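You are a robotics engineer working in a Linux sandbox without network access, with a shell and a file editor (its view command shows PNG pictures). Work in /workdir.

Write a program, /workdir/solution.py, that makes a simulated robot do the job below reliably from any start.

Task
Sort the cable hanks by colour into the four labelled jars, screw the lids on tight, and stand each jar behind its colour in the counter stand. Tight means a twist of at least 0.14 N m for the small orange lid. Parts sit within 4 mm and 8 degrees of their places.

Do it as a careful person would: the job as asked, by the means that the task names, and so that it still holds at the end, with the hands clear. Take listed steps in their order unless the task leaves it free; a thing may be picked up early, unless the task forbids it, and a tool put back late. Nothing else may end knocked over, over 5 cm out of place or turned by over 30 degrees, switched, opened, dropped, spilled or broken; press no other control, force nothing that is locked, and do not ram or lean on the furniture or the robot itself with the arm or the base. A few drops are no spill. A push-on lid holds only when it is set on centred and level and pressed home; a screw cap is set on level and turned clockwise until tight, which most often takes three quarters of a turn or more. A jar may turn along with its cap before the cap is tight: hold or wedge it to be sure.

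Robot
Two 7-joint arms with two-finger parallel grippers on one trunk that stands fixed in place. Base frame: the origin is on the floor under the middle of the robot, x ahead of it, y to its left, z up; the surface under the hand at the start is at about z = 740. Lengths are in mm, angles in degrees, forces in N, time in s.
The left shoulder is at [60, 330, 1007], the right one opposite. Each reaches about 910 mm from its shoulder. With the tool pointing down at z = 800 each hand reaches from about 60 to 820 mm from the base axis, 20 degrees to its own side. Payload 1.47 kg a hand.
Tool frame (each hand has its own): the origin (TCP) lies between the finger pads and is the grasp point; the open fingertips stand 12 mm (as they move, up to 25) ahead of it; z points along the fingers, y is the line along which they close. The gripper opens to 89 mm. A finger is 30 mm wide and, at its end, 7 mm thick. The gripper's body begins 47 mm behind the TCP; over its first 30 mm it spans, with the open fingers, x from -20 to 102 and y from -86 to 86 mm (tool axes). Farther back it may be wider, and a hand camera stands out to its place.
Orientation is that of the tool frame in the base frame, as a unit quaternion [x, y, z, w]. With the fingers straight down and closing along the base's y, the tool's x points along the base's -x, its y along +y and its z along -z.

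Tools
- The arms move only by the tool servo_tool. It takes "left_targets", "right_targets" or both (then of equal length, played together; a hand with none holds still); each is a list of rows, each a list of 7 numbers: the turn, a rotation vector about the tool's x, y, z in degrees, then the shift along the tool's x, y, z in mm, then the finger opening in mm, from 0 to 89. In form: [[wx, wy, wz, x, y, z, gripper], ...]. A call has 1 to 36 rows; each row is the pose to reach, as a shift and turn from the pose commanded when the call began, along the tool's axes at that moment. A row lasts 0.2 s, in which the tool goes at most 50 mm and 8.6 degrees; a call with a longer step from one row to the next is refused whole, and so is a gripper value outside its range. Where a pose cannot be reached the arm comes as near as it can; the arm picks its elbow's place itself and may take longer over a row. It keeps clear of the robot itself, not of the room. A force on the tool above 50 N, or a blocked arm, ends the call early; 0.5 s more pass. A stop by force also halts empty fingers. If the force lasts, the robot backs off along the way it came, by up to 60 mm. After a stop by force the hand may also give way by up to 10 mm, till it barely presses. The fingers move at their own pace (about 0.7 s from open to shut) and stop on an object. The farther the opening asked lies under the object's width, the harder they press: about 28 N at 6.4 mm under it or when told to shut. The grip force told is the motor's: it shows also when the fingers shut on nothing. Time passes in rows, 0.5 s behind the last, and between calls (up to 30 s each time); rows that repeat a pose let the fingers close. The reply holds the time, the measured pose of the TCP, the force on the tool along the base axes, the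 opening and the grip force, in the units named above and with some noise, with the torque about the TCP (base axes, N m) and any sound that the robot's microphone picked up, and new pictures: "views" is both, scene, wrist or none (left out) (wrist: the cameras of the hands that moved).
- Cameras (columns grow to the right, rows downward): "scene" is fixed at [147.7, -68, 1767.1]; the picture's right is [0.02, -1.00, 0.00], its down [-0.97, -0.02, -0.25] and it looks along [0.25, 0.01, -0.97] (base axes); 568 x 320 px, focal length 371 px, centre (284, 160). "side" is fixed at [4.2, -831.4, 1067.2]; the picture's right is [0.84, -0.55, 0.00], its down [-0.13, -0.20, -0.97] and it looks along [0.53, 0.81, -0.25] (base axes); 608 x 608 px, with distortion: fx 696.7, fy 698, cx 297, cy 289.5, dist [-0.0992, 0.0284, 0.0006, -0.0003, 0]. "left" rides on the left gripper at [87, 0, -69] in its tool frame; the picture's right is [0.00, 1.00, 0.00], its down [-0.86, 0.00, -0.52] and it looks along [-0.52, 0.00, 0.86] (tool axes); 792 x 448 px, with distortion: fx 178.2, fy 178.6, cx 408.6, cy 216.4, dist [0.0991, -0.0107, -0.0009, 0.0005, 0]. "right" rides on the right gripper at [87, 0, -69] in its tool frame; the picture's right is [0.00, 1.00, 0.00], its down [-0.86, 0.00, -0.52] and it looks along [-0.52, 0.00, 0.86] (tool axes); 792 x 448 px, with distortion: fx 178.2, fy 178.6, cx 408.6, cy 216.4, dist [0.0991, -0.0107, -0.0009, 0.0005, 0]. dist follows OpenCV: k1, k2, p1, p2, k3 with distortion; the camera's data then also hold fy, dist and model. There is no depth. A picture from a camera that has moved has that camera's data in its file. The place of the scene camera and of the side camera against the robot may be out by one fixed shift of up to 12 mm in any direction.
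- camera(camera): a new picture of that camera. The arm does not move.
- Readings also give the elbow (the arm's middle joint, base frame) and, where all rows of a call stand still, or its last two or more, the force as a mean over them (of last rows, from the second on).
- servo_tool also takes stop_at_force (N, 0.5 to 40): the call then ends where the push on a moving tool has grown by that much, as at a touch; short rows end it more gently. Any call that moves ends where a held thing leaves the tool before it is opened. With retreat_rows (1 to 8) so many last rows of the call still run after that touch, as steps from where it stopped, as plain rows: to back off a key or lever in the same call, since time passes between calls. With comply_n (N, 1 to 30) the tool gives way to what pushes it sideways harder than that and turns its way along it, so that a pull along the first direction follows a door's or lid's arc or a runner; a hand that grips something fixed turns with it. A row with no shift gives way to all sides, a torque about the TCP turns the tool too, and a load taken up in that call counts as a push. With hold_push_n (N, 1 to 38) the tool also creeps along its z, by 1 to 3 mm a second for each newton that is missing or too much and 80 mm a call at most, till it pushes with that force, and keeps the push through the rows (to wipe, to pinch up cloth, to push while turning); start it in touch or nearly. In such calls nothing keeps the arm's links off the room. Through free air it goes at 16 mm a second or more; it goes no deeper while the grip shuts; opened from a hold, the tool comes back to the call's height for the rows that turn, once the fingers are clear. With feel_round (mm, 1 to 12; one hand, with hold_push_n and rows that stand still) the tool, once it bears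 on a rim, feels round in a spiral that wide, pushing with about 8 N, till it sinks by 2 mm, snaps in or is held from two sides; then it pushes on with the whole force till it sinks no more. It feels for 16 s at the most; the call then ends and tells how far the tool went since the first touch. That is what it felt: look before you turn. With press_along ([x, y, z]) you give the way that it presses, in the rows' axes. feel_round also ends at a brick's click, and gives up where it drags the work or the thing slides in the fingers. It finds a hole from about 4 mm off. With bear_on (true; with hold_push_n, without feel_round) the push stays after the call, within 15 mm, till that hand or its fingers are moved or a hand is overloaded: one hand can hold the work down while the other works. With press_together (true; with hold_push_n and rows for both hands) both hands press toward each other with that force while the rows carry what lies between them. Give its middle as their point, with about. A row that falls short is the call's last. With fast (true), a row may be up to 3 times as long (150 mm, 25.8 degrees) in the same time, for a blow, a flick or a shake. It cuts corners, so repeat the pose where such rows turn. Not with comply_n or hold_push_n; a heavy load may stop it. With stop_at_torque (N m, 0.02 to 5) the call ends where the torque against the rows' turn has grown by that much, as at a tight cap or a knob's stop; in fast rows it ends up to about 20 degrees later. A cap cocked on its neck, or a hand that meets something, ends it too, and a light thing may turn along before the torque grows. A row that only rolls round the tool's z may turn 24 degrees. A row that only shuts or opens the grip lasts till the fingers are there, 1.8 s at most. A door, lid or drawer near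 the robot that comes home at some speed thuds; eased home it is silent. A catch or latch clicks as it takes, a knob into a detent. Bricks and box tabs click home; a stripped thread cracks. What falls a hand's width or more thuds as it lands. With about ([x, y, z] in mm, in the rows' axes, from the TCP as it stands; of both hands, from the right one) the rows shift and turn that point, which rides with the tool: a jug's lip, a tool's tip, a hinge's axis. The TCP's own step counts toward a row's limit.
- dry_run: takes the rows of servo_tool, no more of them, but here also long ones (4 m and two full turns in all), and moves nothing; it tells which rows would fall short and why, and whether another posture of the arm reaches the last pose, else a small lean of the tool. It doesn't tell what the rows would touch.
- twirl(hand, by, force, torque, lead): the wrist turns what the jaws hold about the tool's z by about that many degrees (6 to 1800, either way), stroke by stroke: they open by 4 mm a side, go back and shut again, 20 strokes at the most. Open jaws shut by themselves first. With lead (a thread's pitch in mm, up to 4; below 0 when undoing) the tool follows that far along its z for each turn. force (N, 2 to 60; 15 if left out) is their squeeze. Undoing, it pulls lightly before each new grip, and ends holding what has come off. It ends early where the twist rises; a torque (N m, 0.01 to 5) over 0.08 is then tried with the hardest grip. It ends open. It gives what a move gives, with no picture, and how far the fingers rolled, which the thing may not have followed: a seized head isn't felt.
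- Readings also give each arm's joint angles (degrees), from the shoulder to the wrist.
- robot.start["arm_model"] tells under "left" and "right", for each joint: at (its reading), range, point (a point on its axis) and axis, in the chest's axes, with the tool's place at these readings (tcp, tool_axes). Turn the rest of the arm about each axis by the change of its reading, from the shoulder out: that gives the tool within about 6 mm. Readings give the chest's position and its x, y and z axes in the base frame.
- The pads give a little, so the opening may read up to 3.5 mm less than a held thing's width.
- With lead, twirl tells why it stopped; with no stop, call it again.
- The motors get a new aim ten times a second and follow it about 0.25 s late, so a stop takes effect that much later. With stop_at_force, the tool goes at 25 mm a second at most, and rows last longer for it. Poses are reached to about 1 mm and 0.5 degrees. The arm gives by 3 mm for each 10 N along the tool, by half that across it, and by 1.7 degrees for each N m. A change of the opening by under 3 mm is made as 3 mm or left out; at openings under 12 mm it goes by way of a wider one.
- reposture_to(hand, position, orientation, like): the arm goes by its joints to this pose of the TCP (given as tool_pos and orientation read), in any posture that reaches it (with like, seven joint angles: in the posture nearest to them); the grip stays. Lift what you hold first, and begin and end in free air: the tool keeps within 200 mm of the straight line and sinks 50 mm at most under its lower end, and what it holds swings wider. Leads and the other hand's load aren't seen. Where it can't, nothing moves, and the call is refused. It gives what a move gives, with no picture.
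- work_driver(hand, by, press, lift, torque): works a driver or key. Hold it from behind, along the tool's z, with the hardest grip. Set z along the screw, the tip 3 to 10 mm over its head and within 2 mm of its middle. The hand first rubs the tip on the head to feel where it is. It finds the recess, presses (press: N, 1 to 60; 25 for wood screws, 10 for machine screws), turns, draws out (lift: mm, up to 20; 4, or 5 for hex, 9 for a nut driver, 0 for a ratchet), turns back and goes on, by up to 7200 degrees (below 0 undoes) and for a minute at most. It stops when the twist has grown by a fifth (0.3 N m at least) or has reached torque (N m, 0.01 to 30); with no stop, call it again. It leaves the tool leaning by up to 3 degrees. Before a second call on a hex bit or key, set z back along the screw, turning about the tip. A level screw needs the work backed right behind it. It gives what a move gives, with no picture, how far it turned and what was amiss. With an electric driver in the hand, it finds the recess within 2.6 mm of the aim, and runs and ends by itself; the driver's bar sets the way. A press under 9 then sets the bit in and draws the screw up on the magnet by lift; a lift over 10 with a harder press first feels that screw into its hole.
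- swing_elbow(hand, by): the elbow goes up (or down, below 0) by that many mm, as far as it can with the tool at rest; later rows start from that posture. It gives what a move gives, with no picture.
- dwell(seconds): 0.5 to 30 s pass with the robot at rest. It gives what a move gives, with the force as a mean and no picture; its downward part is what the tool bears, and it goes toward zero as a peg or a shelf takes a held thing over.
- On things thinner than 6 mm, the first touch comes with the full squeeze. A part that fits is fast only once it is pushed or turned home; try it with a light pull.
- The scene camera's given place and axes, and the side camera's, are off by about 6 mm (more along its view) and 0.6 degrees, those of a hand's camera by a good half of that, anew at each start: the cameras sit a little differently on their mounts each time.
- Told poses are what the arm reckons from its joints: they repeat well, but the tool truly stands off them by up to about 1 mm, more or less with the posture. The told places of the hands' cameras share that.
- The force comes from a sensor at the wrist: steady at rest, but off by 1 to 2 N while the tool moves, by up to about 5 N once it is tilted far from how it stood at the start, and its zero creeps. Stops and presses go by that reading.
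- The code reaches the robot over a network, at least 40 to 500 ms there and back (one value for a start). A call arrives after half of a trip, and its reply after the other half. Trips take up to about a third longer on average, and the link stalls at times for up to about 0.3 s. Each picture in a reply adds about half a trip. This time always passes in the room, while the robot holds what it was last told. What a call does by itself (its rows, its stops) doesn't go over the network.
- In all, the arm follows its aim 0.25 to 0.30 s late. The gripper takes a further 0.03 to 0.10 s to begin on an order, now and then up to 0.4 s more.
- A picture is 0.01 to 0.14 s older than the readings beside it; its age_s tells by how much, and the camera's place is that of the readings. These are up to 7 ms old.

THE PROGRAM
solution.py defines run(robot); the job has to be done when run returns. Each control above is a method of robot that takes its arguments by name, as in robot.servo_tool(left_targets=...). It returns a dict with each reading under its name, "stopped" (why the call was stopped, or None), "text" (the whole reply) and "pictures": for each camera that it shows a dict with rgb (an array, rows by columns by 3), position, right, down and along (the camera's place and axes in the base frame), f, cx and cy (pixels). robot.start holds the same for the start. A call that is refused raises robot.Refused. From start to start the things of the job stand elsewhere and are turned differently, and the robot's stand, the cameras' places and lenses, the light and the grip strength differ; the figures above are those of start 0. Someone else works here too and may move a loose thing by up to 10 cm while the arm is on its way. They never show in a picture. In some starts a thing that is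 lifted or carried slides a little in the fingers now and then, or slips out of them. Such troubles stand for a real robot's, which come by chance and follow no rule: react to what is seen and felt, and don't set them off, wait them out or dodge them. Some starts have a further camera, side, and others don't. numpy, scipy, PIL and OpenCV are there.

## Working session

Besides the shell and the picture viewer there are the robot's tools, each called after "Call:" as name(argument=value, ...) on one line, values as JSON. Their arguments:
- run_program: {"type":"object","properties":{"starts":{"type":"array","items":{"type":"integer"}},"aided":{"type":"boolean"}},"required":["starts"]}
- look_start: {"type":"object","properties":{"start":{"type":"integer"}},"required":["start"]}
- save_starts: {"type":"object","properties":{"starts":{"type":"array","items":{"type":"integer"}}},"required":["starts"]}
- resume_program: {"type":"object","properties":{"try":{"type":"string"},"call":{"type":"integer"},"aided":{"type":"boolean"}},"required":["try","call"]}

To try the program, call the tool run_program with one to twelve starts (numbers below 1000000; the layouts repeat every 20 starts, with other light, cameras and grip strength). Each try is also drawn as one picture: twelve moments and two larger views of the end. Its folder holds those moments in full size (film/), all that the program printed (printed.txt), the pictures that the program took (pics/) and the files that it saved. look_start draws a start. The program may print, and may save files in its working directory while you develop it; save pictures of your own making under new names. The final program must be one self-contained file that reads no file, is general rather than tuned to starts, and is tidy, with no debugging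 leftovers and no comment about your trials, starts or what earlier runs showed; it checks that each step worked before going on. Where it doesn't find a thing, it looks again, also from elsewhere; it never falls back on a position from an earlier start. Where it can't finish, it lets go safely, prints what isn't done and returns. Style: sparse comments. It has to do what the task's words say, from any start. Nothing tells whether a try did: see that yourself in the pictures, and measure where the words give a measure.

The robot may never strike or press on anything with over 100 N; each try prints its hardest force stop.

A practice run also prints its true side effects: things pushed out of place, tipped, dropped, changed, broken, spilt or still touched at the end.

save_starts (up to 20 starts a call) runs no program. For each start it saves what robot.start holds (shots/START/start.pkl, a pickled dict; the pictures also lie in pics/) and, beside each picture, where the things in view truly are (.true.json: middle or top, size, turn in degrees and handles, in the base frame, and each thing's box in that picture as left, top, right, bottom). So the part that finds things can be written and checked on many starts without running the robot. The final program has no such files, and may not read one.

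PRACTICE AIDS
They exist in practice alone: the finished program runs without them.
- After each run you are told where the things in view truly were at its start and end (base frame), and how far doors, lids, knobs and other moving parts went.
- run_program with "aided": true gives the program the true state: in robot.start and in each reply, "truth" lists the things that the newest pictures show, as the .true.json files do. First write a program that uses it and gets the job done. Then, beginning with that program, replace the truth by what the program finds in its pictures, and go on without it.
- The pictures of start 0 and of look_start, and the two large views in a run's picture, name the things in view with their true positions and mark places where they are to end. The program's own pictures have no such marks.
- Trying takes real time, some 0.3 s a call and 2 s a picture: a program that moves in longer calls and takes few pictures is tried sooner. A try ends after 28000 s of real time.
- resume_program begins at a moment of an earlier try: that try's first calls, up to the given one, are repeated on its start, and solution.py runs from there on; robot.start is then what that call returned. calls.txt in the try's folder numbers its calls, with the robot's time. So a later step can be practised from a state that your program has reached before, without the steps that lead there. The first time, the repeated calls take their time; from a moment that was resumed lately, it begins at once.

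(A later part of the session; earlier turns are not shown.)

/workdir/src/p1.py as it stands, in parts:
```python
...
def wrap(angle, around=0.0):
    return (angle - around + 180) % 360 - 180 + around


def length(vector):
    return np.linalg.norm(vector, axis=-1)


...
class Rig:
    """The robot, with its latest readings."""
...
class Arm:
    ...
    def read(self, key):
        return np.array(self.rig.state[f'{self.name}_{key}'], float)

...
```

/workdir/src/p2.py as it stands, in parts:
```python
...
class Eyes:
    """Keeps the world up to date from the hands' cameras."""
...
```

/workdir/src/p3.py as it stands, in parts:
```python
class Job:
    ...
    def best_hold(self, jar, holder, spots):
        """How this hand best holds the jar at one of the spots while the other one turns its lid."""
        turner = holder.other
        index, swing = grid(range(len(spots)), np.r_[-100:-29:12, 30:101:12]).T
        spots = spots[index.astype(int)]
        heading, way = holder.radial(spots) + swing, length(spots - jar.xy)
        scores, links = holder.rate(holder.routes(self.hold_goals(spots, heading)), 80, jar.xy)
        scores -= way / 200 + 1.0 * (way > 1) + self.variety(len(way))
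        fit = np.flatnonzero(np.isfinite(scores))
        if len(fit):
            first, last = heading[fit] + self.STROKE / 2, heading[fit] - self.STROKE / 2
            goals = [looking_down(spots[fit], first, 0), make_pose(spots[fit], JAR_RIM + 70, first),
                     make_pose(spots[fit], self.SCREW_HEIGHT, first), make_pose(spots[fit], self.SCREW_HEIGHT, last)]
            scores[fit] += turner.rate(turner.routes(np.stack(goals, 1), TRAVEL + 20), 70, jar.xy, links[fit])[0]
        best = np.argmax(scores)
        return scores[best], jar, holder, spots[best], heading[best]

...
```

```bash
cd /workdir; cat t5.py; echo ------; cat fake.py; echo ------; cat src/dbg.py; echo -----; cat src/aid.py; echo ----; cat lg.sh; echo ----; cat common.py; echo ----; cat tv.py
```

```text
"""offline planning test with a kinematic stand-in"""
import sys,time
from common import load,truth
exec(open('src/p1.py').read()+open('src/p2.py').read()+open('src/p3.py').read())
class FR:
    class Refused(Exception): pass
    def __init__(s,n): s.start=load(n)
def setq(arm,q):
    t,R,P,A=arm.chain(np.array([q]))
    st=arm.rig.state; st[arm.name+'_joint angles']=q; st[arm.name+'_tool_pos']=t[0]; st[arm.name+'_orientation']=Rotation.from_matrix(R[0]).as_quat()
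def fgo(arm,*path,opening=None,**k):
    if opening is not None: arm.opening=opening
    q=arm.read('joint angles')[None]; p=arm.pose; n=0
    for g in path:
        c=g-p; m=int(max(length(c[:3])/45,length(c[3:])/7.5))+1
        for x in np.linspace(p,g,m+1)[1:]: q=arm.follow(q,x[None])[0]
        p=g; n+=m
    setq(arm,q[0]); arm.rig.t+=n*.2+.8
    if length(arm.pose[:3]-p[:3])>8: raise Trouble('short')
def funwind(arm):
    setq(arm,arm.follow(np.array([HOME_JOINTS],float),arm.rest_pose()[None],25)[0][0]); arm.rig.t+=4; arm.rig.unw+=1
Arm.go=fgo; Arm.unwind=funwind
def fing(arm,o): arm.opening=o; arm.rig.t+=1.3; return 55.
Arm.fingers=fing
def fgrasp(self,arm,pose,widths,thing):
    arm.go(pose); arm.rig.t+=3; arm.opening=0; arm.load=Load(thing,pose.copy()); EV.append(arm.name[0]+('%d'%pose[4] if pose[4] not in (0,-35) else ''))
    disturb(self,thing)
def disturb(job,thing): pass
Job.grasp=fgrasp
def fscrew(self,arm,jar,start):
    arm.go(start); arm.go(start-(0,0,0,90,0)); arm.rig.t+=45; jar.tight=True; jar.lid=lifted(jar.xy,891); EV.append('cap:'+jar.colour[0]+str(self.world.offset(jar.xy).round()))
Job.screw=fscrew
Job.insert=lambda self,arm,pose,edge,depth,stride: arm.go(at_height(pose,pose[2]-depth))
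Job.level_load=lambda self,arm,pose,h: at_height(pose,h+(7 if h<20 else -6))
os=Job.shift_jar
def sh(self,jar,spot): os(self,jar,spot); EV.append('SHIFT')
Job.shift_jar=sh
ol=Job.lane
def fl(self,j,t,l):
    r=ol(self,j,t,l)
    if r[1]>50: EV.append('HIGH')
    return r
Job.lane=fl
Eyes.shoot=lambda s,a: EV.append('%d'%a.pose[3]) if V else None
Eyes.take_stock=lambda s,x: None
Eyes.see_hank=lambda s,a,h: None
Eyes.see_lid=lambda s,a,t: (t,np.array([0,0,1.]))
Eyes.see_jar=lambda s,a,j: None
def make(n):
    j=Job(FR(n)); rig=j.rig; rig.t=0; rig.unw=0; w=rig.world; T=truth(n)
    w.hanks=[Hank(t['name'].split()[0],np.array(t['centre']),t['yaw']) for t in T if 'hank' in t['name']]
    w.lids=[np.array(t['centre'])+(0,0,8) for t in T if 'lid' in t['name']]
    for t in T:
        if 'jar' in t['name']: w.jars[t['name'].split()[0]].xy=np.array(t['centre'][:2])
    w.stand=np.mean([h.centre[:2] for h in w.hanks],0)+[136,0]
    w.holes={c:HOLES[i] for i,c in enumerate(COLOURS)}
    j.find_bench=lambda: [a.unwind() for a in rig.arms]
    return j
V=0
ob=Job.best_hold
def bh(self,jar,h,spots):
    r=ob(self,jar,h,spots)
    if len(spots)==1 and np.isfinite(r[0]): B.append(r[0])
    return r
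Job.best_hold=bh
op=Job.prepare_hold
def ph(self,pairs):
    B.clear()
    try: return op(self,pairs)
    finally: EV.append('(%.1f)'%max(B,default=-99))
Job.prepare_hold=ph
B=[]
if __name__=='__main__':
  for n in map(int,sys.argv[1:]):
    EV=[]; j=make(n); t0=time.time(); j.run(); j.report()
    print(n,j.world.stand,round(j.rig.t),j.rig.unw,round(time.time()-t0),*EV,flush=True)
------
"""kinematic stand-in for planning tests"""
import sys,time
from common import load,truth
exec(open('/workdir/src/p1.py').read())
class FR:
    class Refused(Exception): pass
    def __init__(s,n): s.start=load(n)
def setq(arm,q):
    t,R,P,A=arm.chain(np.array([q]))
    st=arm.rig.state; st[arm.name+'_joint angles']=q; st[arm.name+'_tool_pos']=t[0]; st[arm.name+'_orientation']=Rotation.from_matrix(R[0]).as_quat()
def fgo(arm,*path,opening=None,**k):
    q=arm.read('joint angles')[None]; p=arm.pose; n=0
    for g in path:
        c=g-p; m=int(max(length(c[:3])/45,length(c[3:])/7.5))+1
        for x in np.linspace(p,g,m+1)[1:]: q=arm.follow(q,x[None])[0]
        p=g; n+=m
    setq(arm,q[0]); arm.rig.t+=n*.2+.8
def funwind(arm):
    setq(arm,arm.follow(np.array([HOME_JOINTS],float),arm.rest_pose()[None],25)[0][0]); arm.rig.t+=4; arm.rig.unw+=1
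Arm.go=fgo; Arm.unwind=funwind
def world(n):
    rig=Rig(FR(n)); rig.t=0; rig.unw=0; w=rig.world; T=truth(n)
    w.hanks=[Hank(t['name'].split()[0],np.array(t['centre']),t['yaw']) for t in T if 'hank' in t['name']]
    w.lids=[np.array(t['centre'][:2]) for t in T if 'lid' in t['name']]
    w.jars={t['name'].split()[0]:np.array(t['centre'][:2]) for t in T if 'jar' in t['name']}
    w.stand=np.mean([h.centre[:2] for h in w.hanks],0)+[136,0]
    w.holes={c:w.stand+[0,114-76*i] for i,c in enumerate(COLOURS)}
    for a in rig.arms: a.unwind()
    return rig
------

# ---- development hooks
import pickle as _pk, time as _tm, traceback as _tb
_LOG = open('log.txt', 'w')
def log(*a): print(*a, file=_LOG, flush=True)
def _f(v, n=0): return '[' + ' '.join(f'{x:.{n}f}' for x in np.ravel(v)) + ']'
def _things(r): return [t for t in r.get('truth', [])]
_call = Rig.call
_n = [0]; _prev = {}
def _dcall(self, name, **k):
    _n[0] += 1
    who = [f.name for f in _tb.extract_stack()[:-1] if f.name not in ('run', '<module>', '_run_code', '_run_module_as_main', 'run_path', '_run_module_code', 'persist', 'servo', 'call', '<lambda>')]
    try: out = _call(self, name, **k)
    except Trouble as e: log('REFUSED', e); raise
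    r = self.state
    arm = [a for a in self.arms if a.name + '_targets' in k or k.get('hand') == a.name][0]
    extra = [l[:170] for l in r['text'].split('\n') if not l.startswith(('time', 'left_', 'right_', 'chest', 'left joints', 'right joints', 'hardest', 'stops so far'))]
    log(f"{_n[0]} t{r['time']:.1f}", '/'.join(who[-3:]), arm.name[0], _f(arm.pose, 1), 'q', _f(arm.read('joint angles')), 'F', _f(arm.read('force'), 1), 'T', _f(arm.read('ft_torque'), 2), 'w', arm.read('gripper_width'), extra or '')
    T = _things(r)
    for t in T:
        old = _prev.get(t['name'], [])
        if old and min(np.linalg.norm(np.array(t['centre']) - o['centre']) + abs(t['tilt'] - o['tilt']) / 2 for o in old) > 1.9:
            rel = (np.array(t['centre']) - arm.read('tool_pos')) @ arm.rotation
            log('      >', t['name'], _f(t['centre']), 'yaw', t['yaw'], 'tilt', t['tilt'], 'rel', _f(rel))
    for nme in {t['name'] for t in T}:
        new = [t for t in T if t['name'] == nme]
        _prev[nme] = new + [o for o in _prev.get(nme, []) if min(np.linalg.norm(np.array(t['centre']) - o['centre']) for t in new) > 3][:max(0, (4 if 'lid' in nme else 2 if 'hank' in nme else 1) - len(new))]
    return out
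Rig.call = _dcall
def _snap(rig, cam, tag):
    r = rig.robot.camera(camera=cam); _n[0] += 1
    st = {k: v for k, v in rig.state.items() if k not in ('pictures', 'text', 'arm_model', 'truth')}
    pic = dict(r['pictures'][cam])
    _pk.dump(dict(pic=pic, truth=r.get('truth'), state=st, cam=cam, tag=tag), open(f'{_n[0]:03d}_{tag}_{cam}.pkl', 'wb'))
    return r
-----

class Eyes:
    def __init__(s, rig):
        s.rig, s.w = rig, rig.world; s.rng = np.random.default_rng(int(rig.state['left_tool_pos'][0] * 10))
        s.bias = {c: s.rng.normal(0, .8, 2) for c in COLOURS}; s.all = []
    def merge(s, T):
        cap = lambda n: 4 if 'lid' in n else 2 if 'hank' in n else 1
        for n in {t['name'] for t in T}:
            new = [t for t in T if t['name'] == n]; old = [t for t in s.all if t['name'] == n]
            old.sort(key=lambda o: -min(np.linalg.norm(np.array(t['centre']) - o['centre']) for t in new))
            s.all = [t for t in s.all if t['name'] != n] + new + old[:cap(n) - len(new)]
        w = s.w
        w.jars = {t['name'].split()[0]: np.array(t['centre'][:2]) + s.bias[t['name'].split()[0]] for t in s.all if 'jar' in t['name']}
        w.lids = [np.array(t['centre'][:2]) for t in s.all if 'lid' in t['name'] and t['centre'][2] < 765]
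        w.hanks = [Hank(t['name'].split()[0], np.array(t['centre']), t['yaw']) for t in s.all if 'hank' in t['name'] and t['centre'][2] < 780]
    def orient(s):
        s.merge(s.rig.state['truth']); w = s.w
        w.stand = np.mean([h.centre[:2] for h in w.hanks], 0) + [136, 0] if len(w.hanks) == 8 else np.median(np.array([w.jars[c] - o for c, o in zip(COLOURS, ((-76, -195), (-76, 195), (-131, -100), (-131, 100)))]), 0)
        w.holes = {c: w.stand + [0, 114 - 76 * i] + s.bias[c] for i, c in enumerate(COLOURS)}
        _pk.dump(dict(s.rig.state), open('start.pkl', 'wb'))
    def survey(s, job):
        w = s.w
        for arm in s.rig.arms:
            arm.other.rest()
            for u, v, hd, tilt in ((-250, 90, -10, 30), (-130, 200, 90, -10)):
                c = grid((0, 40, 80), (-40, 0, 40), (-25, 0, 25), (0, -12))
                goals = make_pose(w.stand + np.c_[u + c[:, 0], arm.side * (v + c[:, 1])], 990, arm.side * (hd + c[:, 2]), tilt + c[:, 3])
                sc, i, path = arm.plan(goals[:, None], 89, cost=np.abs(c) @ [.01, .005, .01, .02])
                if np.isfinite(sc):
                    arm.go(*path, opening=89); s.look(arm, 'survey')
    def look(s, arm, tag=None):
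        s.merge(_snap(s.rig, arm.name, tag or _tb.extract_stack()[-2].name)['truth'])
    def hank_again(s, arm, h):
        s.look(arm, 'hank')
        k = min(s.w.hanks, key=lambda k: length(k.centre - h.centre), default=None)
        if k is None or length(k.centre - h.centre) > 12 or abs(wrap(2 * (k.heading - h.heading))) > 24: raise Trouble('the hank has moved')
        return k
    def lid_again(s, arm, l):
        s.look(arm, 'lid')
        k = min(s.w.lids, key=lambda k: length(k - l))
        if length(k - l) > 12: raise Trouble('the lid has moved')
        return k
    def jar_again(s, arm, c):
        s.look(arm, 'jar' + _tb.extract_stack()[-2].name); return s.w.jars[c]
    def hank_tip(s, arm, c): return 16 * unit(arm.pose[3])
----
#!/bin/bash
# usage: lg.sh run from to [width]
awk -v a=$2 -v b=$3 '/^[0-9]+ t/{n=$1} n>=a&&n<=b' runs/$1/log.txt | sed 's/ cable hank/ hank/; s/ labelled jar/ jar/; s/small orange //; s/cap_jar\///; s/sort_hank\///; s/stand_jar\///' | cut -c1-${4:-260}
----
import pickle, json, numpy as np, cv2
from PIL import Image
def load(s):
    return pickle.load(open(f'/workdir/shots/{s}/start.pkl','rb'))
def truth(s):
    out={}
    import glob
    for f in glob.glob(f'/workdir/shots/{s}/pics/*.true.json'):
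        for t in json.load(open(f))['things']:
            out[(t['name'],tuple(t['centre']))]=t
    return list(out.values())
def save(a,name,k=1):
    if k!=1: a=cv2.resize(a,None,fx=k,fy=k,interpolation=cv2.INTER_CUBIC)
    Image.fromarray(a).save('/workdir/v/'+name+'.png')
from scipy.spatial.transform import Rotation as Rot
def project(p,X):
    X=np.asarray(X,float)-p['position']
    z=X@p['along']; x=X@p['right']/z; y=X@p['down']/z
    if 'dist' in p:
        k1,k2,p1,p2,k3=p['dist']; r=x*x+y*y; f=1+r*(k1+r*(k2+r*k3))
        x,y=x*f+2*p1*x*y+p2*(r+2*x*x),y*f+p1*(r+2*y*y)+2*p2*x*y
    return np.stack([p['cx']+p['f']*x,p['cy']+p.get('fy',p['f'])*y],-1)
def rect(p,O,U,V,ur,vr,s=0.5):
    u=np.arange(ur[0],ur[1],s); v=np.arange(vr[0],vr[1],s)
    X=np.array(O)+u[None,:,None]*np.array(U)+v[:,None,None]*np.array(V)
    uv=project(p,X).astype(np.float32)
    return cv2.remap(p['rgb'],uv[...,0],uv[...,1],cv2.INTER_CUBIC)
def grid(im,ur,vr,s=0.5,step=20):
    im=im.copy(); o=im.copy()
    for u in range(int(np.ceil(ur[0]/step))*step,int(ur[1]),step):
        x=int((u-ur[0])/s); cv2.line(o,(x,0),(x,im.shape[0]),(255,255,0) if u else (255,0,0),1)
    for v in range(int(np.ceil(vr[0]/step))*step,int(vr[1]),step):
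        y=int((v-vr[0])/s); cv2.line(o,(0,y),(im.shape[1],y),(255,255,0) if v else (255,0,0),1)
    im=cv2.addWeighted(im,.7,o,.3,0)
    for u in range(int(np.ceil(ur[0]/step))*step,int(ur[1]),step):
        cv2.putText(im,str(u),(int((u-ur[0])/s)+1,10),0,.33,(0,255,255))
    for v in range(int(np.ceil(vr[0]/step))*step,int(vr[1]),step):
        cv2.putText(im,str(v),(0,int((v-vr[0])/s)-1),0,.33,(0,255,255))
    return im
----
from ds import *
import time,sys
exec(open('src/p1.py').read()+open('src/p2.py').read())
np.set_printoptions(precision=1,suppress=True,linewidth=220)
def trueC(n):
    T=truth(n%20); return np.mean([t['centre'][:2] for t in T if 'hank' in t['name']],0)+[136,0]
class FR:
    class Refused(Exception): pass
    def __init__(s,st): s.start=st
    def camera(s,camera): return dict(pictures={camera:s.pic})
def setup(run):
    st=pickle.load(open(f'runs/{run}/start.pkl','rb')); rig=Rig(FR(st)); e=Eyes(rig); e.orient(st['pictures'].values()); return rig,e
def shot(rig,e,d):
    rig.state=d['state']; rig.robot.pic=d['pic']; arm=rig.arms[d['cam']=='right']; arm.load=d.get('load'); return e.shoot(arm)
def report(w,T):
    def near(word,p): return min([t for t in T if word in t['name']] or [dict(centre=[0,0,0],yaw=0,name='none none')],key=lambda t:length(np.array(t['centre'][:2])-p[:2]))
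    print('  jars',*[(c[0]+('!!'+near('jar',j.xy)['name'] if c not in near('jar',j.xy)['name'] else '')+str(j.xy-near('jar',j.xy)['centre'][:2])+('' if j.lid is None else 'L%.0f'%j.lid[2])) if j.xy is not None else c+' MISSING' for c,j in w.jars.items()],'lids',*[l-near('lid',l)['centre']-(0,0,8) for l in w.lids])
    print('  hanks',len(w.hanks),*[h.colour[0]+('' if h.colour in near('hank',h.centre)['name'] else '!!')+str(h.centre-near('hank',h.centre)['centre'])+'%.0f'%(wrap(2*(h.heading-near('hank',h.centre)['yaw']))/2) for h in w.hanks])
if __name__=='__main__':
  for r in (200,201,207,212):
    rig,e=setup(f'011_start{r}'); S=list(snaps(f'011_start{r}/0[01]*survey*.pkl')); t0=time.time()
    e.take_stock([shot(rig,e,d) for d in S]); w=rig.world
    print(r,round(time.time()-t0,1),'stand',w.stand-trueC(r),round(w.angle,2),{c:h[1] for c,h in w.holes.items()},*e.mounts.values(),*e.greys.values())
    report(w,truth(r%20))
```

```bash
cd /workdir; cat ds.py; cat > src/dbg.py <<'EOF'


# ---- development hooks
import pickle as _pk, time as _tm, traceback as _tb, builtins as _bi
_LOG = open('log.txt', 'w')
def log(*a): _bi.print(*a, file=_LOG, flush=True)
def print(*a): log('PRINT', *a); _bi.print(*a)
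def _f(v, n=0): return '[' + ' '.join(f'{x:.{n}f}' for x in np.ravel(v)) + ']'
_n = [0]; _prev = {}; _T = [[]]
def _who(k=3):
    return '/'.join([f.name for f in _tb.extract_stack()[:-2] if f.name[0] not in '_<' and f.name not in ('run', 'run_path', 'persist', 'servo', 'call', 'look', 'main')][-k:])
def _track(T, arm):
    _T[0] = T
    for t in T:
        old = _prev.get(t['name'], [])
        if old and min(np.linalg.norm(np.array(t['centre']) - o['centre']) + abs(t['tilt'] - o['tilt']) / 2 for o in old) > 1.9:
            rel = (np.array(t['centre']) - arm.read('tool_pos')) @ arm.rotation
            log('      >', t['name'], _f(t['centre'], 1), 'yaw', t['yaw'], 'tilt', t['tilt'], 'rel', _f(rel))
    for nme in {t['name'] for t in T}:
        new = [t for t in T if t['name'] == nme]
        _prev[nme] = new + [o for o in _prev.get(nme, []) if min(np.linalg.norm(np.array(t['centre']) - o['centre']) for t in new) > 3][:max(0, (4 if 'lid' in nme else 2 if 'hank' in nme else 1) - len(new))]
_call = Rig.call
def _dcall(self, name, **k):
    _n[0] += 1
    try: out = _call(self, name, **k)
    except Trouble as e: log('REFUSED', e); raise
    r = self.state
    arm = [a for a in self.arms if a.name + '_targets' in k or k.get('hand') == a.name][0]
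    extra = [l[:170] for l in r['text'].split('\n') if not l.startswith(('time', 'left_', 'right_', 'chest', 'left joints', 'right joints', 'hardest', 'stops so far'))]
    log(f"{_n[0]} t{r['time']:.1f}", _who(), arm.name[0], _f(arm.pose, 1), 'q', _f(arm.read('joint angles')), 'F', _f(arm.read('force'), 1), 'T', _f(arm.read('ft_torque'), 2), 'w', arm.read('gripper_width'), extra or '')
    _track(r.get('truth', []), arm)
    return out
Rig.call = _dcall
class _Robot:
    def __init__(s, robot): s.real = robot; s.last = None
    def __getattr__(s, k): return getattr(s.real, k)
    def camera(s, camera):
        _n[0] += 1; s.last = s.real.camera(camera=camera); return s.last
_shoot = Eyes.shoot
def _dshoot(self, arm):
    out = _shoot(self, arm); r = self.rig.robot.last; tag = _who(2).replace('/', '-')
    st = {k: v for k, v in self.rig.state.items() if k not in ('pictures', 'text', 'arm_model', 'truth')}
    _pk.dump(dict(pic=dict(out[1]), truth=r.get('truth'), state=st, cam=arm.name, tag=tag, load=bool(arm.load), mount=self.mounts[arm], grey=self.greys[arm]), open(f'{_n[0]:03d}_{tag}_{arm.name}.pkl', 'wb'))
    log(f"{_n[0]} t{r.get('time', 0):.1f} PIC", tag, arm.name[0]); _track(r.get('truth', []), arm)
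    return out
Eyes.shoot = _dshoot
def _near(word, p):
    ts = [t for k, v in _prev.items() if word in k for t in v]
    return min(ts, key=lambda t: length(np.array(t['centre'])[:len(p)] - p)) if ts else dict(centre=[0, 0, 0], yaw=0, tilt=0, name='none')
def _stock(w):
    log('   STAND', _f(w.stand, 1), f'{w.angle:.2f}', {c: h[1] for c, h in w.holes.items()})
    log('   JARS', *[c + ' MISSING' if j.xy is None else c + _f(j.xy, 1) + ('' if not _prev else ('' if c in _near('jar', j.xy)['name'] else '!!') + _f(j.xy - _near('jar', j.xy)['centre'][:2], 1)) + ('' if j.lid is None else f'L{j.lid[2]:.0f}') + 'P' * bool(j.placed) for c, j in w.jars.items()])
    log('   LIDS', *[_f(l - _near('lid', l)['centre'] - (0, 0, 8 * bool(_prev)), 1) for l in w.lids])
    log('   HANKS', len(w.hanks), *[h.colour[0] + ('' if not _prev or h.colour in _near('hank', h.centre)['name'] else '!!') + _f(h.centre - _near('hank', h.centre)['centre'], 1) + '%.0f' % (wrap(2 * (h.heading - _near('hank', h.centre)['yaw'])) / 2) for h in w.hanks])
def _wrap(cls, name, after):
    old = getattr(cls, name)
    def _new(self, *a, **k):
        t0 = _tm.process_time(); out = old(self, *a, **k); after(self, out, _tm.process_time() - t0, *a, **k); return out
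    setattr(cls, name, _new)
_wrap(Eyes, 'take_stock', lambda s, o, dt, shots: (log(f'   STOCK {dt:.1f}s mounts', *[_f(m, 1) for m in s.mounts.values()], *[_f(g) for g in s.greys.values()]), _stock(s.world)))
_wrap(Eyes, 'see_hank', lambda s, o, dt, arm, h: log('   SEE hank', _f(h.centre, 1), f'{h.heading:.0f}', 'err', _f(h.centre - _near('hank', h.centre)['centre'], 1), '%.1f' % (wrap(2 * (h.heading - _near('hank', h.centre)['yaw'])) / 2)))
_wrap(Eyes, 'see_lid', lambda s, o, dt, arm, *a, **k: log('   SEE lid', _f(o[0], 1), 'axis', _f(np.degrees(o[1][:2]), 1), 'err', _f(o[0] - 8 * o[1] - _near('lid', o[0])['centre'], 1), 'true tilt', _near('lid', o[0])['tilt']))
_wrap(Eyes, 'see_jar', lambda s, o, dt, arm, j: log('   SEE jar', j.colour, _f(j.xy, 1), 'err', _f(j.xy - _near('jar', j.xy)['centre'][:2], 1)))
_wrap(Job, 'prepare_hold', lambda s, o, dt, *a: log(f'   HOLD {dt:.1f}s', o[0].colour, o[1].name, o[2]))
_wrap(Job, 'screw', lambda s, o, dt, arm, jar, *a: log('   SCREWED', jar.colour, round(jar.turned), _near('lid', jar.lid)['centre']))
_run = run
def run(robot):
    st = dict(robot.start); _pk.dump(st, open('start.pkl', 'wb'))
    for t in st.get('truth', []): _prev.setdefault(t['name'], []).append(t)
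    try: _run(_Robot(robot))
    except Exception: log(_tb.format_exc()); raise
    log('END cpu', round(_tm.process_time()))
EOF
sed -i 's/< -3.2:/< -2.2:/; s/way \/ 200 + 1.0 \* (way > 1)/way \/ 200 + 0.5 * (way > 1)/' src/p3.py
cat > mk.sh <<'EOF'
#!/bin/bash
cd /workdir
if [ "$1" = final ]; then cat src/p1.py src/p2.py src/p3.py > solution.py; else cat src/p1.py src/p2.py src/p3.py src/dbg.py > solution.py; fi
python3 -m py_compile solution.py && wc -l solution.py
EOF
chmod +x mk.sh; ./mk.sh; python3 -m pyflakes solution.py 2>&1 | head
```

```text
import glob,pickle,numpy as np,cv2,os
from common import *
def snaps(pat):
    for f in sorted(glob.glob('/workdir/runs/'+pat)):
        d=pickle.load(open(f,'rb')); d['file']=f.split('runs/')[-1]; yield d
def things(d,word): return [t for t in d['truth'] if word in t['name']]
def px(p,X):
    uv=project(p,X).reshape(-1,2); ok=(uv[:,0]>1)&(uv[:,0]<790)&(uv[:,1]>1)&(uv[:,1]<446)
    uv=uv[ok].round().astype(int); return p['rgb'][uv[:,1],uv[:,0]].astype(float)
1340 solution.py
python3.13: No module named pyflakes
```

Call:
run_program(starts=[220,223,226,229], aided=true)

```text
start 220: the program ran to its end; ended at 10760 s after 8180 calls; force stops 0; side effects: none; picture: runs/012_start220/film.png
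truly, at the start (base frame, mm): white labelled jar middle [473.0, -260.0, 818.0], turned -90.0 degrees; white cable hank middle [444.0, 255.0, 762.0], turned 94.0 degrees; white cable hank middle [506.0, -385.0, 762.0], turned 94.0 degrees; pink labelled jar middle [473.0, 130.0, 818.0], turned -65.0 degrees; pink cable hank middle [320.0, 255.0, 762.0], turned 94.0 degrees; pink cable hank middle [382.0, -385.0, 762.0], turned 94.0 degrees; green labelled jar middle [418.0, -165.0, 818.0], turned -40.0 degrees; green cable hank middle [506.0, 255.0, 762.0], turned 94.0 degrees; green cable hank middle [320.0, -385.0, 762.0], turned 94.0 degrees; blue labelled jar middle [418.0, 35.0, 818.0], turned -15.0 degrees; blue cable hank middle [382.0, 255.0, 762.0], turned 94.0 degrees; blue cable hank middle [444.0, -385.0, 762.0], turned 94.0 degrees; small orange lid middle [328.0, 70.0, 756.0], turned 90.0 degrees; small orange lid middle [328.0, -20.0, 756.0], turned 120.0 degrees; small orange lid middle [316.0, -126.0, 756.0], turned 83.0 degrees; small orange lid middle [328.0, -200.0, 756.0], turned -180.0 degrees
truly, at the end (base frame, mm): white labelled jar middle [451.0, -262.0, 818.0], turned -104.0 degrees; white cable hank middle [444.0, -250.0, 808.0], turned -54.0 degrees; white cable hank middle [453.0, -267.0, 804.0], turned -153.0 degrees; pink labelled jar middle [474.0, 129.0, 818.0], turned -65.0 degrees; pink cable hank middle [471.0, 121.0, 807.0], turned 83.0 degrees; pink cable hank middle [469.0, 136.0, 809.0], turned 100.0 degrees; green labelled jar middle [464.0, -112.0, 818.0], turned -115.0 degrees; green cable hank middle [454.0, -108.0, 807.0], turned -18.0 degrees; green cable hank middle [471.0, -114.0, 806.0], turned -42.0 degrees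; blue labelled jar middle [418.0, 35.0, 818.0], turned -15.0 degrees; blue cable hank middle [411.0, 27.0, 808.0], turned 12.0 degrees; blue cable hank middle [422.0, 39.0, 807.0], turned 62.0 degrees; small orange lid middle [329.0, 70.0, 756.0], turned 90.0 degrees; small orange lid middle [329.0, -20.0, 756.0], turned 120.0 degrees; small orange lid middle [451.0, -262.0, 883.0], turned -148.0 degrees; small orange lid middle [464.0, -112.0, 883.0], turned -8.0 degrees
Setback: the labels of the stand could not be read.
Setback: the labels of the stand could not be read.
Setback: the labels of the stand could not be read.
Setback: the labels of the stand could not be read.
Setback: the right arm fell short.
Setback: the lid of the green jar does not tighten.
Setback: the lid of the white jar does not tighten.
Setback: the lid of the white jar does not tighten.
Setback: the lid of the white jar does not tighten.
Setback: the lid of the green jar does not tighten.
Setback: the lid of the white jar does not tighten.
Setback: the lid of the green jar does not tighten.
Not done: the lid of the white jar is not tight.
Not done: the white jar is not in the stand.
Not done: the lid of the pink jar is not tight.
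Not done: the pink jar is not in the stand.
Not done: the lid of the green jar is not tight.
Not done: the green jar is not in the stand.
Not done: the lid of the blue jar is not tight.
Not done: the blue jar is not in the stand.

start 223: the program ran to its end; ended at 12683 s after 8005 calls; force stops 0; side effects: none; picture: runs/012_start223/film.png
truly, at the start (base frame, mm): white labelled jar middle [423.0, -160.0, 818.0], turned -90.0 degrees; white cable hank middle [394.0, 355.0, 762.0], turned 94.0 degrees; white cable hank middle [456.0, -285.0, 762.0], turned 94.0 degrees; pink labelled jar middle [423.0, 230.0, 818.0], turned -65.0 degrees; pink cable hank middle [270.0, 355.0, 762.0], turned 94.0 degrees; pink cable hank middle [332.0, -285.0, 762.0], turned 94.0 degrees; green labelled jar middle [368.0, -65.0, 818.0], turned -40.0 degrees; green cable hank middle [456.0, 355.0, 762.0], turned 94.0 degrees; green cable hank middle [270.0, -285.0, 762.0], turned 94.0 degrees; blue labelled jar middle [375.0, 127.0, 818.0], turned -61.0 degrees; blue cable hank middle [332.0, 355.0, 762.0], turned 94.0 degrees; blue cable hank middle [394.0, -285.0, 762.0], turned 94.0 degrees; small orange lid middle [278.0, 170.0, 756.0], turned 90.0 degrees; small orange lid middle [278.0, 80.0, 756.0], turned 120.0 degrees; small orange lid middle [278.0, -10.0, 756.0], turned 150.0 degrees; small orange lid middle [278.0, -100.0, 756.0], turned -180.0 degrees
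truly, at the end (base frame, mm): white labelled jar middle [369.0, -196.0, 818.0], turned -100.0 degrees; white cable hank middle [369.0, -192.0, 807.0], turned -8.0 degrees; white cable hank middle [363.0, -207.0, 808.0], turned 92.0 degrees; pink labelled jar middle [423.0, 230.0, 818.0], turned -64.0 degrees; pink cable hank middle [423.0, 216.0, 808.0], turned -66.0 degrees; pink cable hank middle [420.0, 234.0, 808.0], turned 41.0 degrees; green labelled jar middle [391.0, -92.0, 818.0], turned -65.0 degrees; green cable hank middle [392.0, -95.0, 807.0], turned -78.0 degrees; green cable hank middle [387.0, -82.0, 808.0], turned 98.0 degrees; blue labelled jar middle [375.0, 127.0, 818.0], turned -61.0 degrees; blue cable hank middle [378.0, 138.0, 808.0], turned -136.0 degrees; blue cable hank middle [372.0, 123.0, 805.0], turned 30.0 degrees; small orange lid middle [279.0, 170.0, 756.0], turned 90.0 degrees; small orange lid middle [279.0, 80.0, 756.0], turned 120.0 degrees; small orange lid middle [369.0, -196.0, 883.0], turned 17.0 degrees; small orange lid middle [391.0, -92.0, 883.0], turned -102.0 degrees
Setback: the labels of the stand could not be read.
Setback: the labels of the stand could not be read.
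Setback: the labels of the stand could not be read.
Setback: the labels of the stand could not be read.
Setback: a jar is missing.
Setback: a jar is missing.
Setback: a jar is missing.
Setback: the left arm fell short.
Setback: a jar is missing.
Setback: a jar is missing.
Setback: the lid of the green jar does not tighten.
Setback: the lid of the green jar does not tighten.
Setback: a jar is missing.
Setback: the lid of the white jar does not tighten.
Not done: the lid of the white jar is not tight.
Not done: the white jar is not in the stand.
Not done: the lid of the pink jar is not tight.
Not done: the pink jar is not in the stand.
Not done: the lid of the green jar is not tight.
Not done: the green jar is not in the stand.
Not done: the lid of the blue jar is not tight.
Not done: the blue jar is not in the stand.

start 226: the program ran to its end; ended at 10347 s after 8234 calls; force stops 0; side effects: none; picture: runs/012_start226/film.png
truly, at the start (base frame, mm): white labelled jar middle [537.0, -175.0, 818.0], turned 77.0 degrees; white cable hank middle [494.0, 355.0, 762.0], turned 94.0 degrees; white cable hank middle [556.0, -285.0, 762.0], turned 94.0 degrees; pink labelled jar middle [523.0, 230.0, 818.0], turned -65.0 degrees; pink cable hank middle [370.0, 355.0, 762.0], turned 94.0 degrees; pink cable hank middle [432.0, -285.0, 762.0], turned 94.0 degrees; green labelled jar middle [468.0, -65.0, 818.0], turned -40.0 degrees; green cable hank middle [556.0, 355.0, 762.0], turned 94.0 degrees; green cable hank middle [370.0, -285.0, 762.0], turned 94.0 degrees; blue labelled jar middle [471.0, 148.0, 818.0], turned 86.0 degrees; blue cable hank middle [432.0, 355.0, 762.0], turned 94.0 degrees; blue cable hank middle [494.0, -285.0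, 762.0], turned 94.0 degrees; small orange lid middle [378.0, 170.0, 756.0], turned 90.0 degrees; small orange lid middle [378.0, 80.0, 756.0], turned 120.0 degrees; small orange lid middle [378.0, -10.0, 756.0], turned 150.0 degrees; small orange lid middle [378.0, -100.0, 756.0], turned -180.0 degrees
truly, at the end (base frame, mm): white labelled jar middle [512.0, -180.0, 818.0], turned 85.0 degrees; white cable hank middle [512.0, -168.0, 807.0], turned -88.0 degrees; white cable hank middle [514.0, -187.0, 806.0], turned -105.0 degrees; pink labelled jar middle [523.0, 230.0, 818.0], turned -65.0 degrees; pink cable hank middle [517.0, 222.0, 807.0], turned 57.0 degrees; pink cable hank middle [523.0, 235.0, 805.0], turned -104.0 degrees; green labelled jar middle [451.0, -62.0, 818.0], turned -72.0 degrees; green cable hank middle [448.0, -50.0, 808.0], turned 126.0 degrees; green cable hank middle [455.0, -64.0, 806.0], turned -57.0 degrees; blue labelled jar middle [476.0, 149.0, 818.0], turned 75.0 degrees; blue cable hank middle [483.0, 161.0, 808.0], turned 84.0 degrees; blue cable hank middle [477.0, 141.0, 806.0], turned -120.0 degrees; small orange lid middle [379.0, 171.0, 756.0], turned 90.0 degrees; small orange lid middle [451.0, -62.0, 883.0], turned -51.0 degrees; small orange lid middle [512.0, -180.0, 883.0], turned 26.0 degrees; small orange lid middle [379.0, -99.0, 756.0], turned -180.0 degrees
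Setback: the labels of the stand could not be read.
Setback: the labels of the stand could not be read.
Setback: the lid of the white jar does not tighten.
Setback: the lid of the white jar does not tighten.
Setback: a jar is missing.
Setback: the lid of the white jar does not tighten.
Setback: the lid of the white jar does not tighten.
Setback: the lid of the green jar does not tighten.
Setback: the lid of the white jar does not tighten.
Not done: the lid of the white jar is not tight.
Not done: the white jar is not in the stand.
Not done: the lid of the pink jar is not tight.
Not done: the pink jar is not in the stand.
Not done: the lid of the green jar is not tight.
Not done: the green jar is not in the stand.
Not done: the lid of the blue jar is not tight.
Not done: the blue jar is not in the stand.

start 229: the program ran to its end; ended at 11209 s after 8464 calls; force stops 0; side effects: none; picture: runs/012_start229/film.png
truly, at the start (base frame, mm): white labelled jar middle [573.0, -310.0, 818.0], turned -90.0 degrees; white cable hank middle [544.0, 205.0, 762.0], turned 94.0 degrees; white cable hank middle [606.0, -435.0, 762.0], turned 94.0 degrees; pink labelled jar middle [560.0, 85.0, 818.0], turned 75.0 degrees; pink cable hank middle [420.0, 205.0, 762.0], turned 94.0 degrees; pink cable hank middle [482.0, -435.0, 762.0], turned 94.0 degrees; green labelled jar middle [518.0, -215.0, 818.0], turned -40.0 degrees; green cable hank middle [606.0, 205.0, 762.0], turned 94.0 degrees; green cable hank middle [420.0, -435.0, 762.0], turned 94.0 degrees; blue labelled jar middle [518.0, -15.0, 818.0], turned -15.0 degrees; blue cable hank middle [482.0, 205.0, 762.0], turned 94.0 degrees; blue cable hank middle [544.0, -435.0, 762.0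], turned 94.0 degrees; small orange lid middle [428.0, 20.0, 756.0], turned 90.0 degrees; small orange lid middle [428.0, -70.0, 756.0], turned 120.0 degrees; small orange lid middle [428.0, -160.0, 756.0], turned 150.0 degrees; small orange lid middle [428.0, -250.0, 756.0], turned -180.0 degrees
truly, at the end (base frame, mm): white labelled jar middle [573.0, -309.0, 818.0], turned -92.0 degrees; white cable hank middle [566.0, -302.0, 807.0], turned -48.0 degrees; white cable hank middle [579.0, -309.0, 805.0], turned 161.0 degrees; pink labelled jar middle [560.0, 85.0, 818.0], turned 75.0 degrees; pink cable hank middle [563.0, 83.0, 804.0], turned -106.0 degrees; pink cable hank middle [567.0, -319.0, 807.0], turned 58.0 degrees; green labelled jar middle [494.0, -221.0, 818.0], turned -71.0 degrees; green cable hank middle [490.0, -230.0, 808.0], turned 28.0 degrees; green cable hank middle [498.0, -216.0, 806.0], turned -147.0 degrees; blue labelled jar middle [506.0, -39.0, 818.0], turned -53.0 degrees; blue cable hank middle [499.0, -39.0, 808.0], turned -31.0 degrees; blue cable hank middle [517.0, -38.0, 806.0], turned -39.0 degrees; small orange lid middle [494.0, -221.0, 883.0], turned -77.0 degrees; small orange lid middle [430.0, -70.0, 756.0], turned 120.0 degrees; small orange lid middle [506.0, -39.0, 883.0], turned 26.0 degrees; small orange lid middle [430.0, -250.0, 756.0], turned -180.0 degrees
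Setback: stopped in row 15 (left hand): the arm was blocked (forearm on something outside); the commanded pose is now the measured one.
Setback: the labels of the stand could not be read.
Setback: the labels of the stand could not be read.
Setback: the labels of the stand could not be read.
Setback: the white hank has moved.
Setback: the blue hank has moved.
Setback: the white hank has moved.
Setback: the white hank has moved.
Setback: the white hank has moved.
Setback: the hank does not go into the white jar.
Setback: the left hand met something on its way down.
Setback: the white hank has moved.
Setback: the pink jar has moved.
Setback: the left hand met something on its way down.
Setback: the left hand met something on its way down.
Setback: the left hand met something on its way down.
Setback: the left hand met something on its way down.
Setback: the left hand met something on its way down.
Setback: the left hand met something on its way down.
Setback: the pink jar has moved.
Setback: a hank is missing.
Setback: a hank is missing.
Setback: a hank is missing.
Setback: a hank is missing.
Setback: a hank is missing.
Setback: a hank is missing.
Setback: a hank is missing.
Setback: the fingers did not close on the lid of the blue jar.
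Setback: the lid of the green jar does not tighten.
Setback: the right arm fell short.
Setback: the right arm fell short.
Setback: the lid of the green jar does not tighten.
Setback: a jar is missing.
Setback: the lid of the green jar does not tighten.
Not done: the lid of the white jar is not tight.
Not done: the white jar is not in the stand.
Not done: not all pink hanks are known to be in their jar.
Not done: the lid of the pink jar is not tight.
Not done: the pink jar is not in the stand.
Not done: the lid of the green jar is not tight.
Not done: the green jar is not in the stand.
Not done: the lid of the blue jar is not tight.
Not done: the blue jar is not in the stand.
```

```bash
cd /workdir; du -sh runs/012*; df -h . | tail -1; grep -n -E "PRINT|STOCK|STAND|JARS|LIDS|HANKS" runs/012_start220/log.txt | head -50 | cut -c1-250
```

```text
325M	runs/012_start220
351M	runs/012_start223
258M	runs/012_start226
766M	runs/012_start229
/dev/vda        252G  3.8G   78G   5% /
22:   STOCK 4.6s mounts [4.3 -1.4 -0.6 -0.2 -0.0 0.1] [-1.0 4.0 1.8 -0.0 0.2 -0.0] [71 69 67] [74 71 69]
23:   STAND [548.5 -64.0] 0.18 {}
24:   JARS white[473.3 -260.3][0.3 -0.3] pink[472.3 130.6][-0.7 0.6] green[418.4 -165.4][0.4 -0.4] blue[418.2 35.8][0.2 0.8]
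25:   LIDS [0.5 -0.1 0.3] [0.9 -0.1 0.0] [0.4 -0.7 -1.3] [0.9 0.4 -0.4]
26:   HANKS 8 w[1.6 -4.0 -4.6]-1 w[-0.3 -1.4 -3.7]-1 p[1.2 -2.6 -3.2]-2 p[3.2 -3.5 -3.7]-3 g[2.6 -5.6 -6.7]-4 g[-0.1 -1.1 -3.7]-1 b[2.4 -4.8 -5.9]-2 b[-0.1 -1.9 -3.3]-2
27:PRINT Setback: the labels of the stand could not be read.
48:   STOCK 4.4s mounts [4.1 -1.7 -1.0 -0.2 -0.0 0.0] [-1.4 3.6 2.1 0.1 0.1 -0.1] [72 70 69] [73 70 68]
49:   STAND [548.5 -64.4] 0.15 {}
50:   JARS white[473.3 -260.3][0.3 -0.3] pink[472.3 130.8][-0.7 0.8] green[418.3 -165.4][0.3 -0.4] blue[418.1 35.6][0.1 0.6]
51:   LIDS [0.8 0.1 0.5] [1.4 -0.1 0.9] [1.2 0.2 -0.6] [0.9 -0.1 -0.3]
52:   HANKS 8 w[1.3 -4.6 -5.8]-2 w[-0.1 -1.2 -3.8]-1 p[3.0 -3.6 -1.7]-2 p[3.3 -3.5 -4.2]-2 g[3.1 -4.0 -4.1]-3 g[-0.1 -1.3 -3.2]-1 b[2.0 -4.1 -4.3]-3 b[0.2 -1.6 -3.6]-3
53:PRINT Setback: the labels of the stand could not be read.
92:   STOCK 7.6s mounts [4.5 -1.6 -1.4 -0.2 0.1 -0.0] [-1.0 3.9 1.7 -0.0 0.2 -0.2] [75 73 72] [71 69 67]
93:   STAND [548.8 -64.6] 0.06 {}
94:   JARS white[473.3 -260.3][0.3 -0.3] pink[472.7 130.9][-0.3 0.9] green[418.5 -165.3][0.5 -0.3] blue[417.9 35.7][-0.1 0.7]
95:   LIDS [1.0 -0.0 0.3] [0.7 0.6 0.9] [0.9 -0.0 -1.2] [0.9 0.5 0.4]
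96:   HANKS 8 w[0.3 -4.0 -5.0]-1 w[0.2 -1.5 -3.7]-1 p[1.7 -3.6 -5.0]-2 p[1.1 -2.2 -4.3]-3 g[2.1 -3.7 -5.0]-4 g[-0.2 -1.4 -4.0]-1 b[1.0 -3.9 -4.6]-3 b[0.4 -1.8 -3.3]-3
97:PRINT Setback: the labels of the stand could not be read.
134:   STOCK 7.7s mounts [4.1 -1.7 -1.6 -0.2 -0.0 -0.1] [-1.1 5.5 1.0 -0.2 0.2 -0.2] [73 71 70] [71 69 66]
135:   STAND [548.8 -64.4] 0.06 {}
136:   JARS white[473.5 -260.2][0.5 -0.2] pink[472.8 130.8][-0.2 0.8] green[418.8 -165.2][0.8 -0.2] blue[417.9 35.8][-0.1 0.8]
137:   LIDS [1.1 0.3 1.1] [0.7 0.3 -0.5] [1.0 0.3 -0.7] [1.0 0.3 -0.5]
138:   HANKS 8 w[1.3 -3.7 -3.8]-2 w[0.5 -1.6 -3.4]-1 p[2.8 -3.1 -2.0]-3 p[2.2 -2.4 -3.5]-2 g[3.3 -3.0 -2.1]-4 g[0.5 -1.6 -3.1]-2 b[1.6 -3.7 -4.0]-3 b[1.2 -1.8 -3.1]-3
139:PRINT Setback: the labels of the stand could not be read.
176:   STOCK 7.3s mounts [4.6 -1.4 -1.2 -0.2 0.1 -0.1] [-0.9 4.5 1.8 -0.1 0.2 -0.1] [73 71 70] [69 67 65]
177:   STAND [548.5 -64.6] 0.02 {'white': np.float64(114.0), 'pink': np.float64(38.0), 'green': np.float64(-38.0), 'blue': np.float64(-114.0)}
178:   JARS white[473.2 -260.0][0.2 0.0] pink[472.9 130.4][-0.1 0.4] green[418.6 -165.2][0.6 -0.2] blue[417.8 35.6][-0.2 0.6]
179:   LIDS [0.4 -0.3 -0.5] [0.6 -0.2 0.0] [0.7 0.3 1.6] [0.6 0.3 1.1]
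180:   HANKS 8 w[1.4 -5.1 -6.6]-1 w[0.6 -1.2 -3.5]-1 p[0.8 -0.2 -5.0]-2 p[1.9 -5.8 -5.9]-2 g[2.2 -5.8 -6.0]-3 g[0.4 -1.4 -3.5]-2 b[1.8 -4.5 -4.4]-3 b[0.6 -0.9 -4.1]-3
238:PRINT Setback: the right arm fell short.
266:   STOCK 2.9s mounts [4.6 -1.4 -1.2 -0.2 0.1 -0.1] [-0.9 4.5 1.8 -0.1 0.2 -0.1] [73 71 70] [69 67 65]
267:   STAND [548.6 -64.4] 0.02 {'white': np.float64(114.0), 'pink': np.float64(38.0), 'green': np.float64(-38.0), 'blue': np.float64(-114.0)}
268:   JARS white[472.9 -260.4][-0.1 -0.4] pink[472.9 130.2][-0.1 0.2] green[418.7 -165.1][0.7 -0.1] blue[418.0 35.9][0.0 0.9]
269:   LIDS [0.9 0.3 -0.3] [1.0 0.1 0.7] [0.9 -0.3 -1.2] [0.8 1.0 -0.3]
270:   HANKS 5 w[0.8 -1.5 -3.2]-1 p[2.7 -2.9 -2.2]-2 g[3.6 -4.5 -4.8]-4 g[0.4 -1.7 -2.5]-1 b[0.8 -1.6 -3.5]-3
410:   STOCK 2.3s mounts [4.6 -1.4 -1.2 -0.2 0.1 -0.1] [-0.9 4.5 1.8 -0.1 0.2 -0.1] [73 71 70] [69 67 65]
411:   STAND [548.6 -64.6] 0.02 {'white': np.float64(114.0), 'pink': np.float64(38.0), 'green': np.float64(-38.0), 'blue': np.float64(-114.0)}
412:   JARS white[473.1 -260.2][0.1 -0.2] pink[473.0 130.4][-0.0 0.4] green[416.6 -162.5][0.6 -0.5] blue[417.9 35.6][-0.1 0.6]
413:   LIDS [0.5 0.2 -0.3] [1.2 -0.1 0.8] [0.5 0.6 -1.0] [0.9 0.5 0.6]
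414:   HANKS 0
4135:PRINT Setback: the lid of the green jar does not tighten.
4159:   STOCK 2.5s mounts [4.6 -1.4 -1.2 -0.2 0.1 -0.1] [-0.9 4.5 1.8 -0.1 0.2 -0.1] [73 71 70] [69 67 65]
4160:   STAND [549.2 -64.5] 0.02 {'white': np.float64(114.0), 'pink': np.float64(38.0), 'green': np.float64(-38.0), 'blue': np.float64(-114.0)}
4161:   JARS white[473.6 -260.1][0.6 -0.1] pink[473.9 129.8][0.9 -0.2] green[446.7 -105.1][-0.3 -1.1]L891 blue[418.1 35.6][0.1 0.6]
4162:   LIDS [0.4 0.3 0.0] [0.5 0.7 -0.4] [0.4 -0.8 -0.2]
4163:   HANKS 0
8555:PRINT Setback: the lid of the white jar does not tighten.
8596:   STOCK 4.6s mounts [4.6 -1.4 -1.2 -0.2 0.1 -0.1] [-0.9 4.5 1.8 -0.1 0.2 -0.1] [73 71 70] [69 67 65]
8597:   STAND [549.5 -64.8] 0.02 {'white': np.float64(114.0), 'pink': np.float64(38.0), 'green': np.float64(-38.0), 'blue': np.float64(-114.0)}
8598:   JARS white[449.9 -261.5][-0.1 -0.5]L891 pink[474.0 129.6][0.0 0.6] green[446.5 -103.9][-0.5 1.1]L891 blue[418.2 35.3][0.2 0.3]
```

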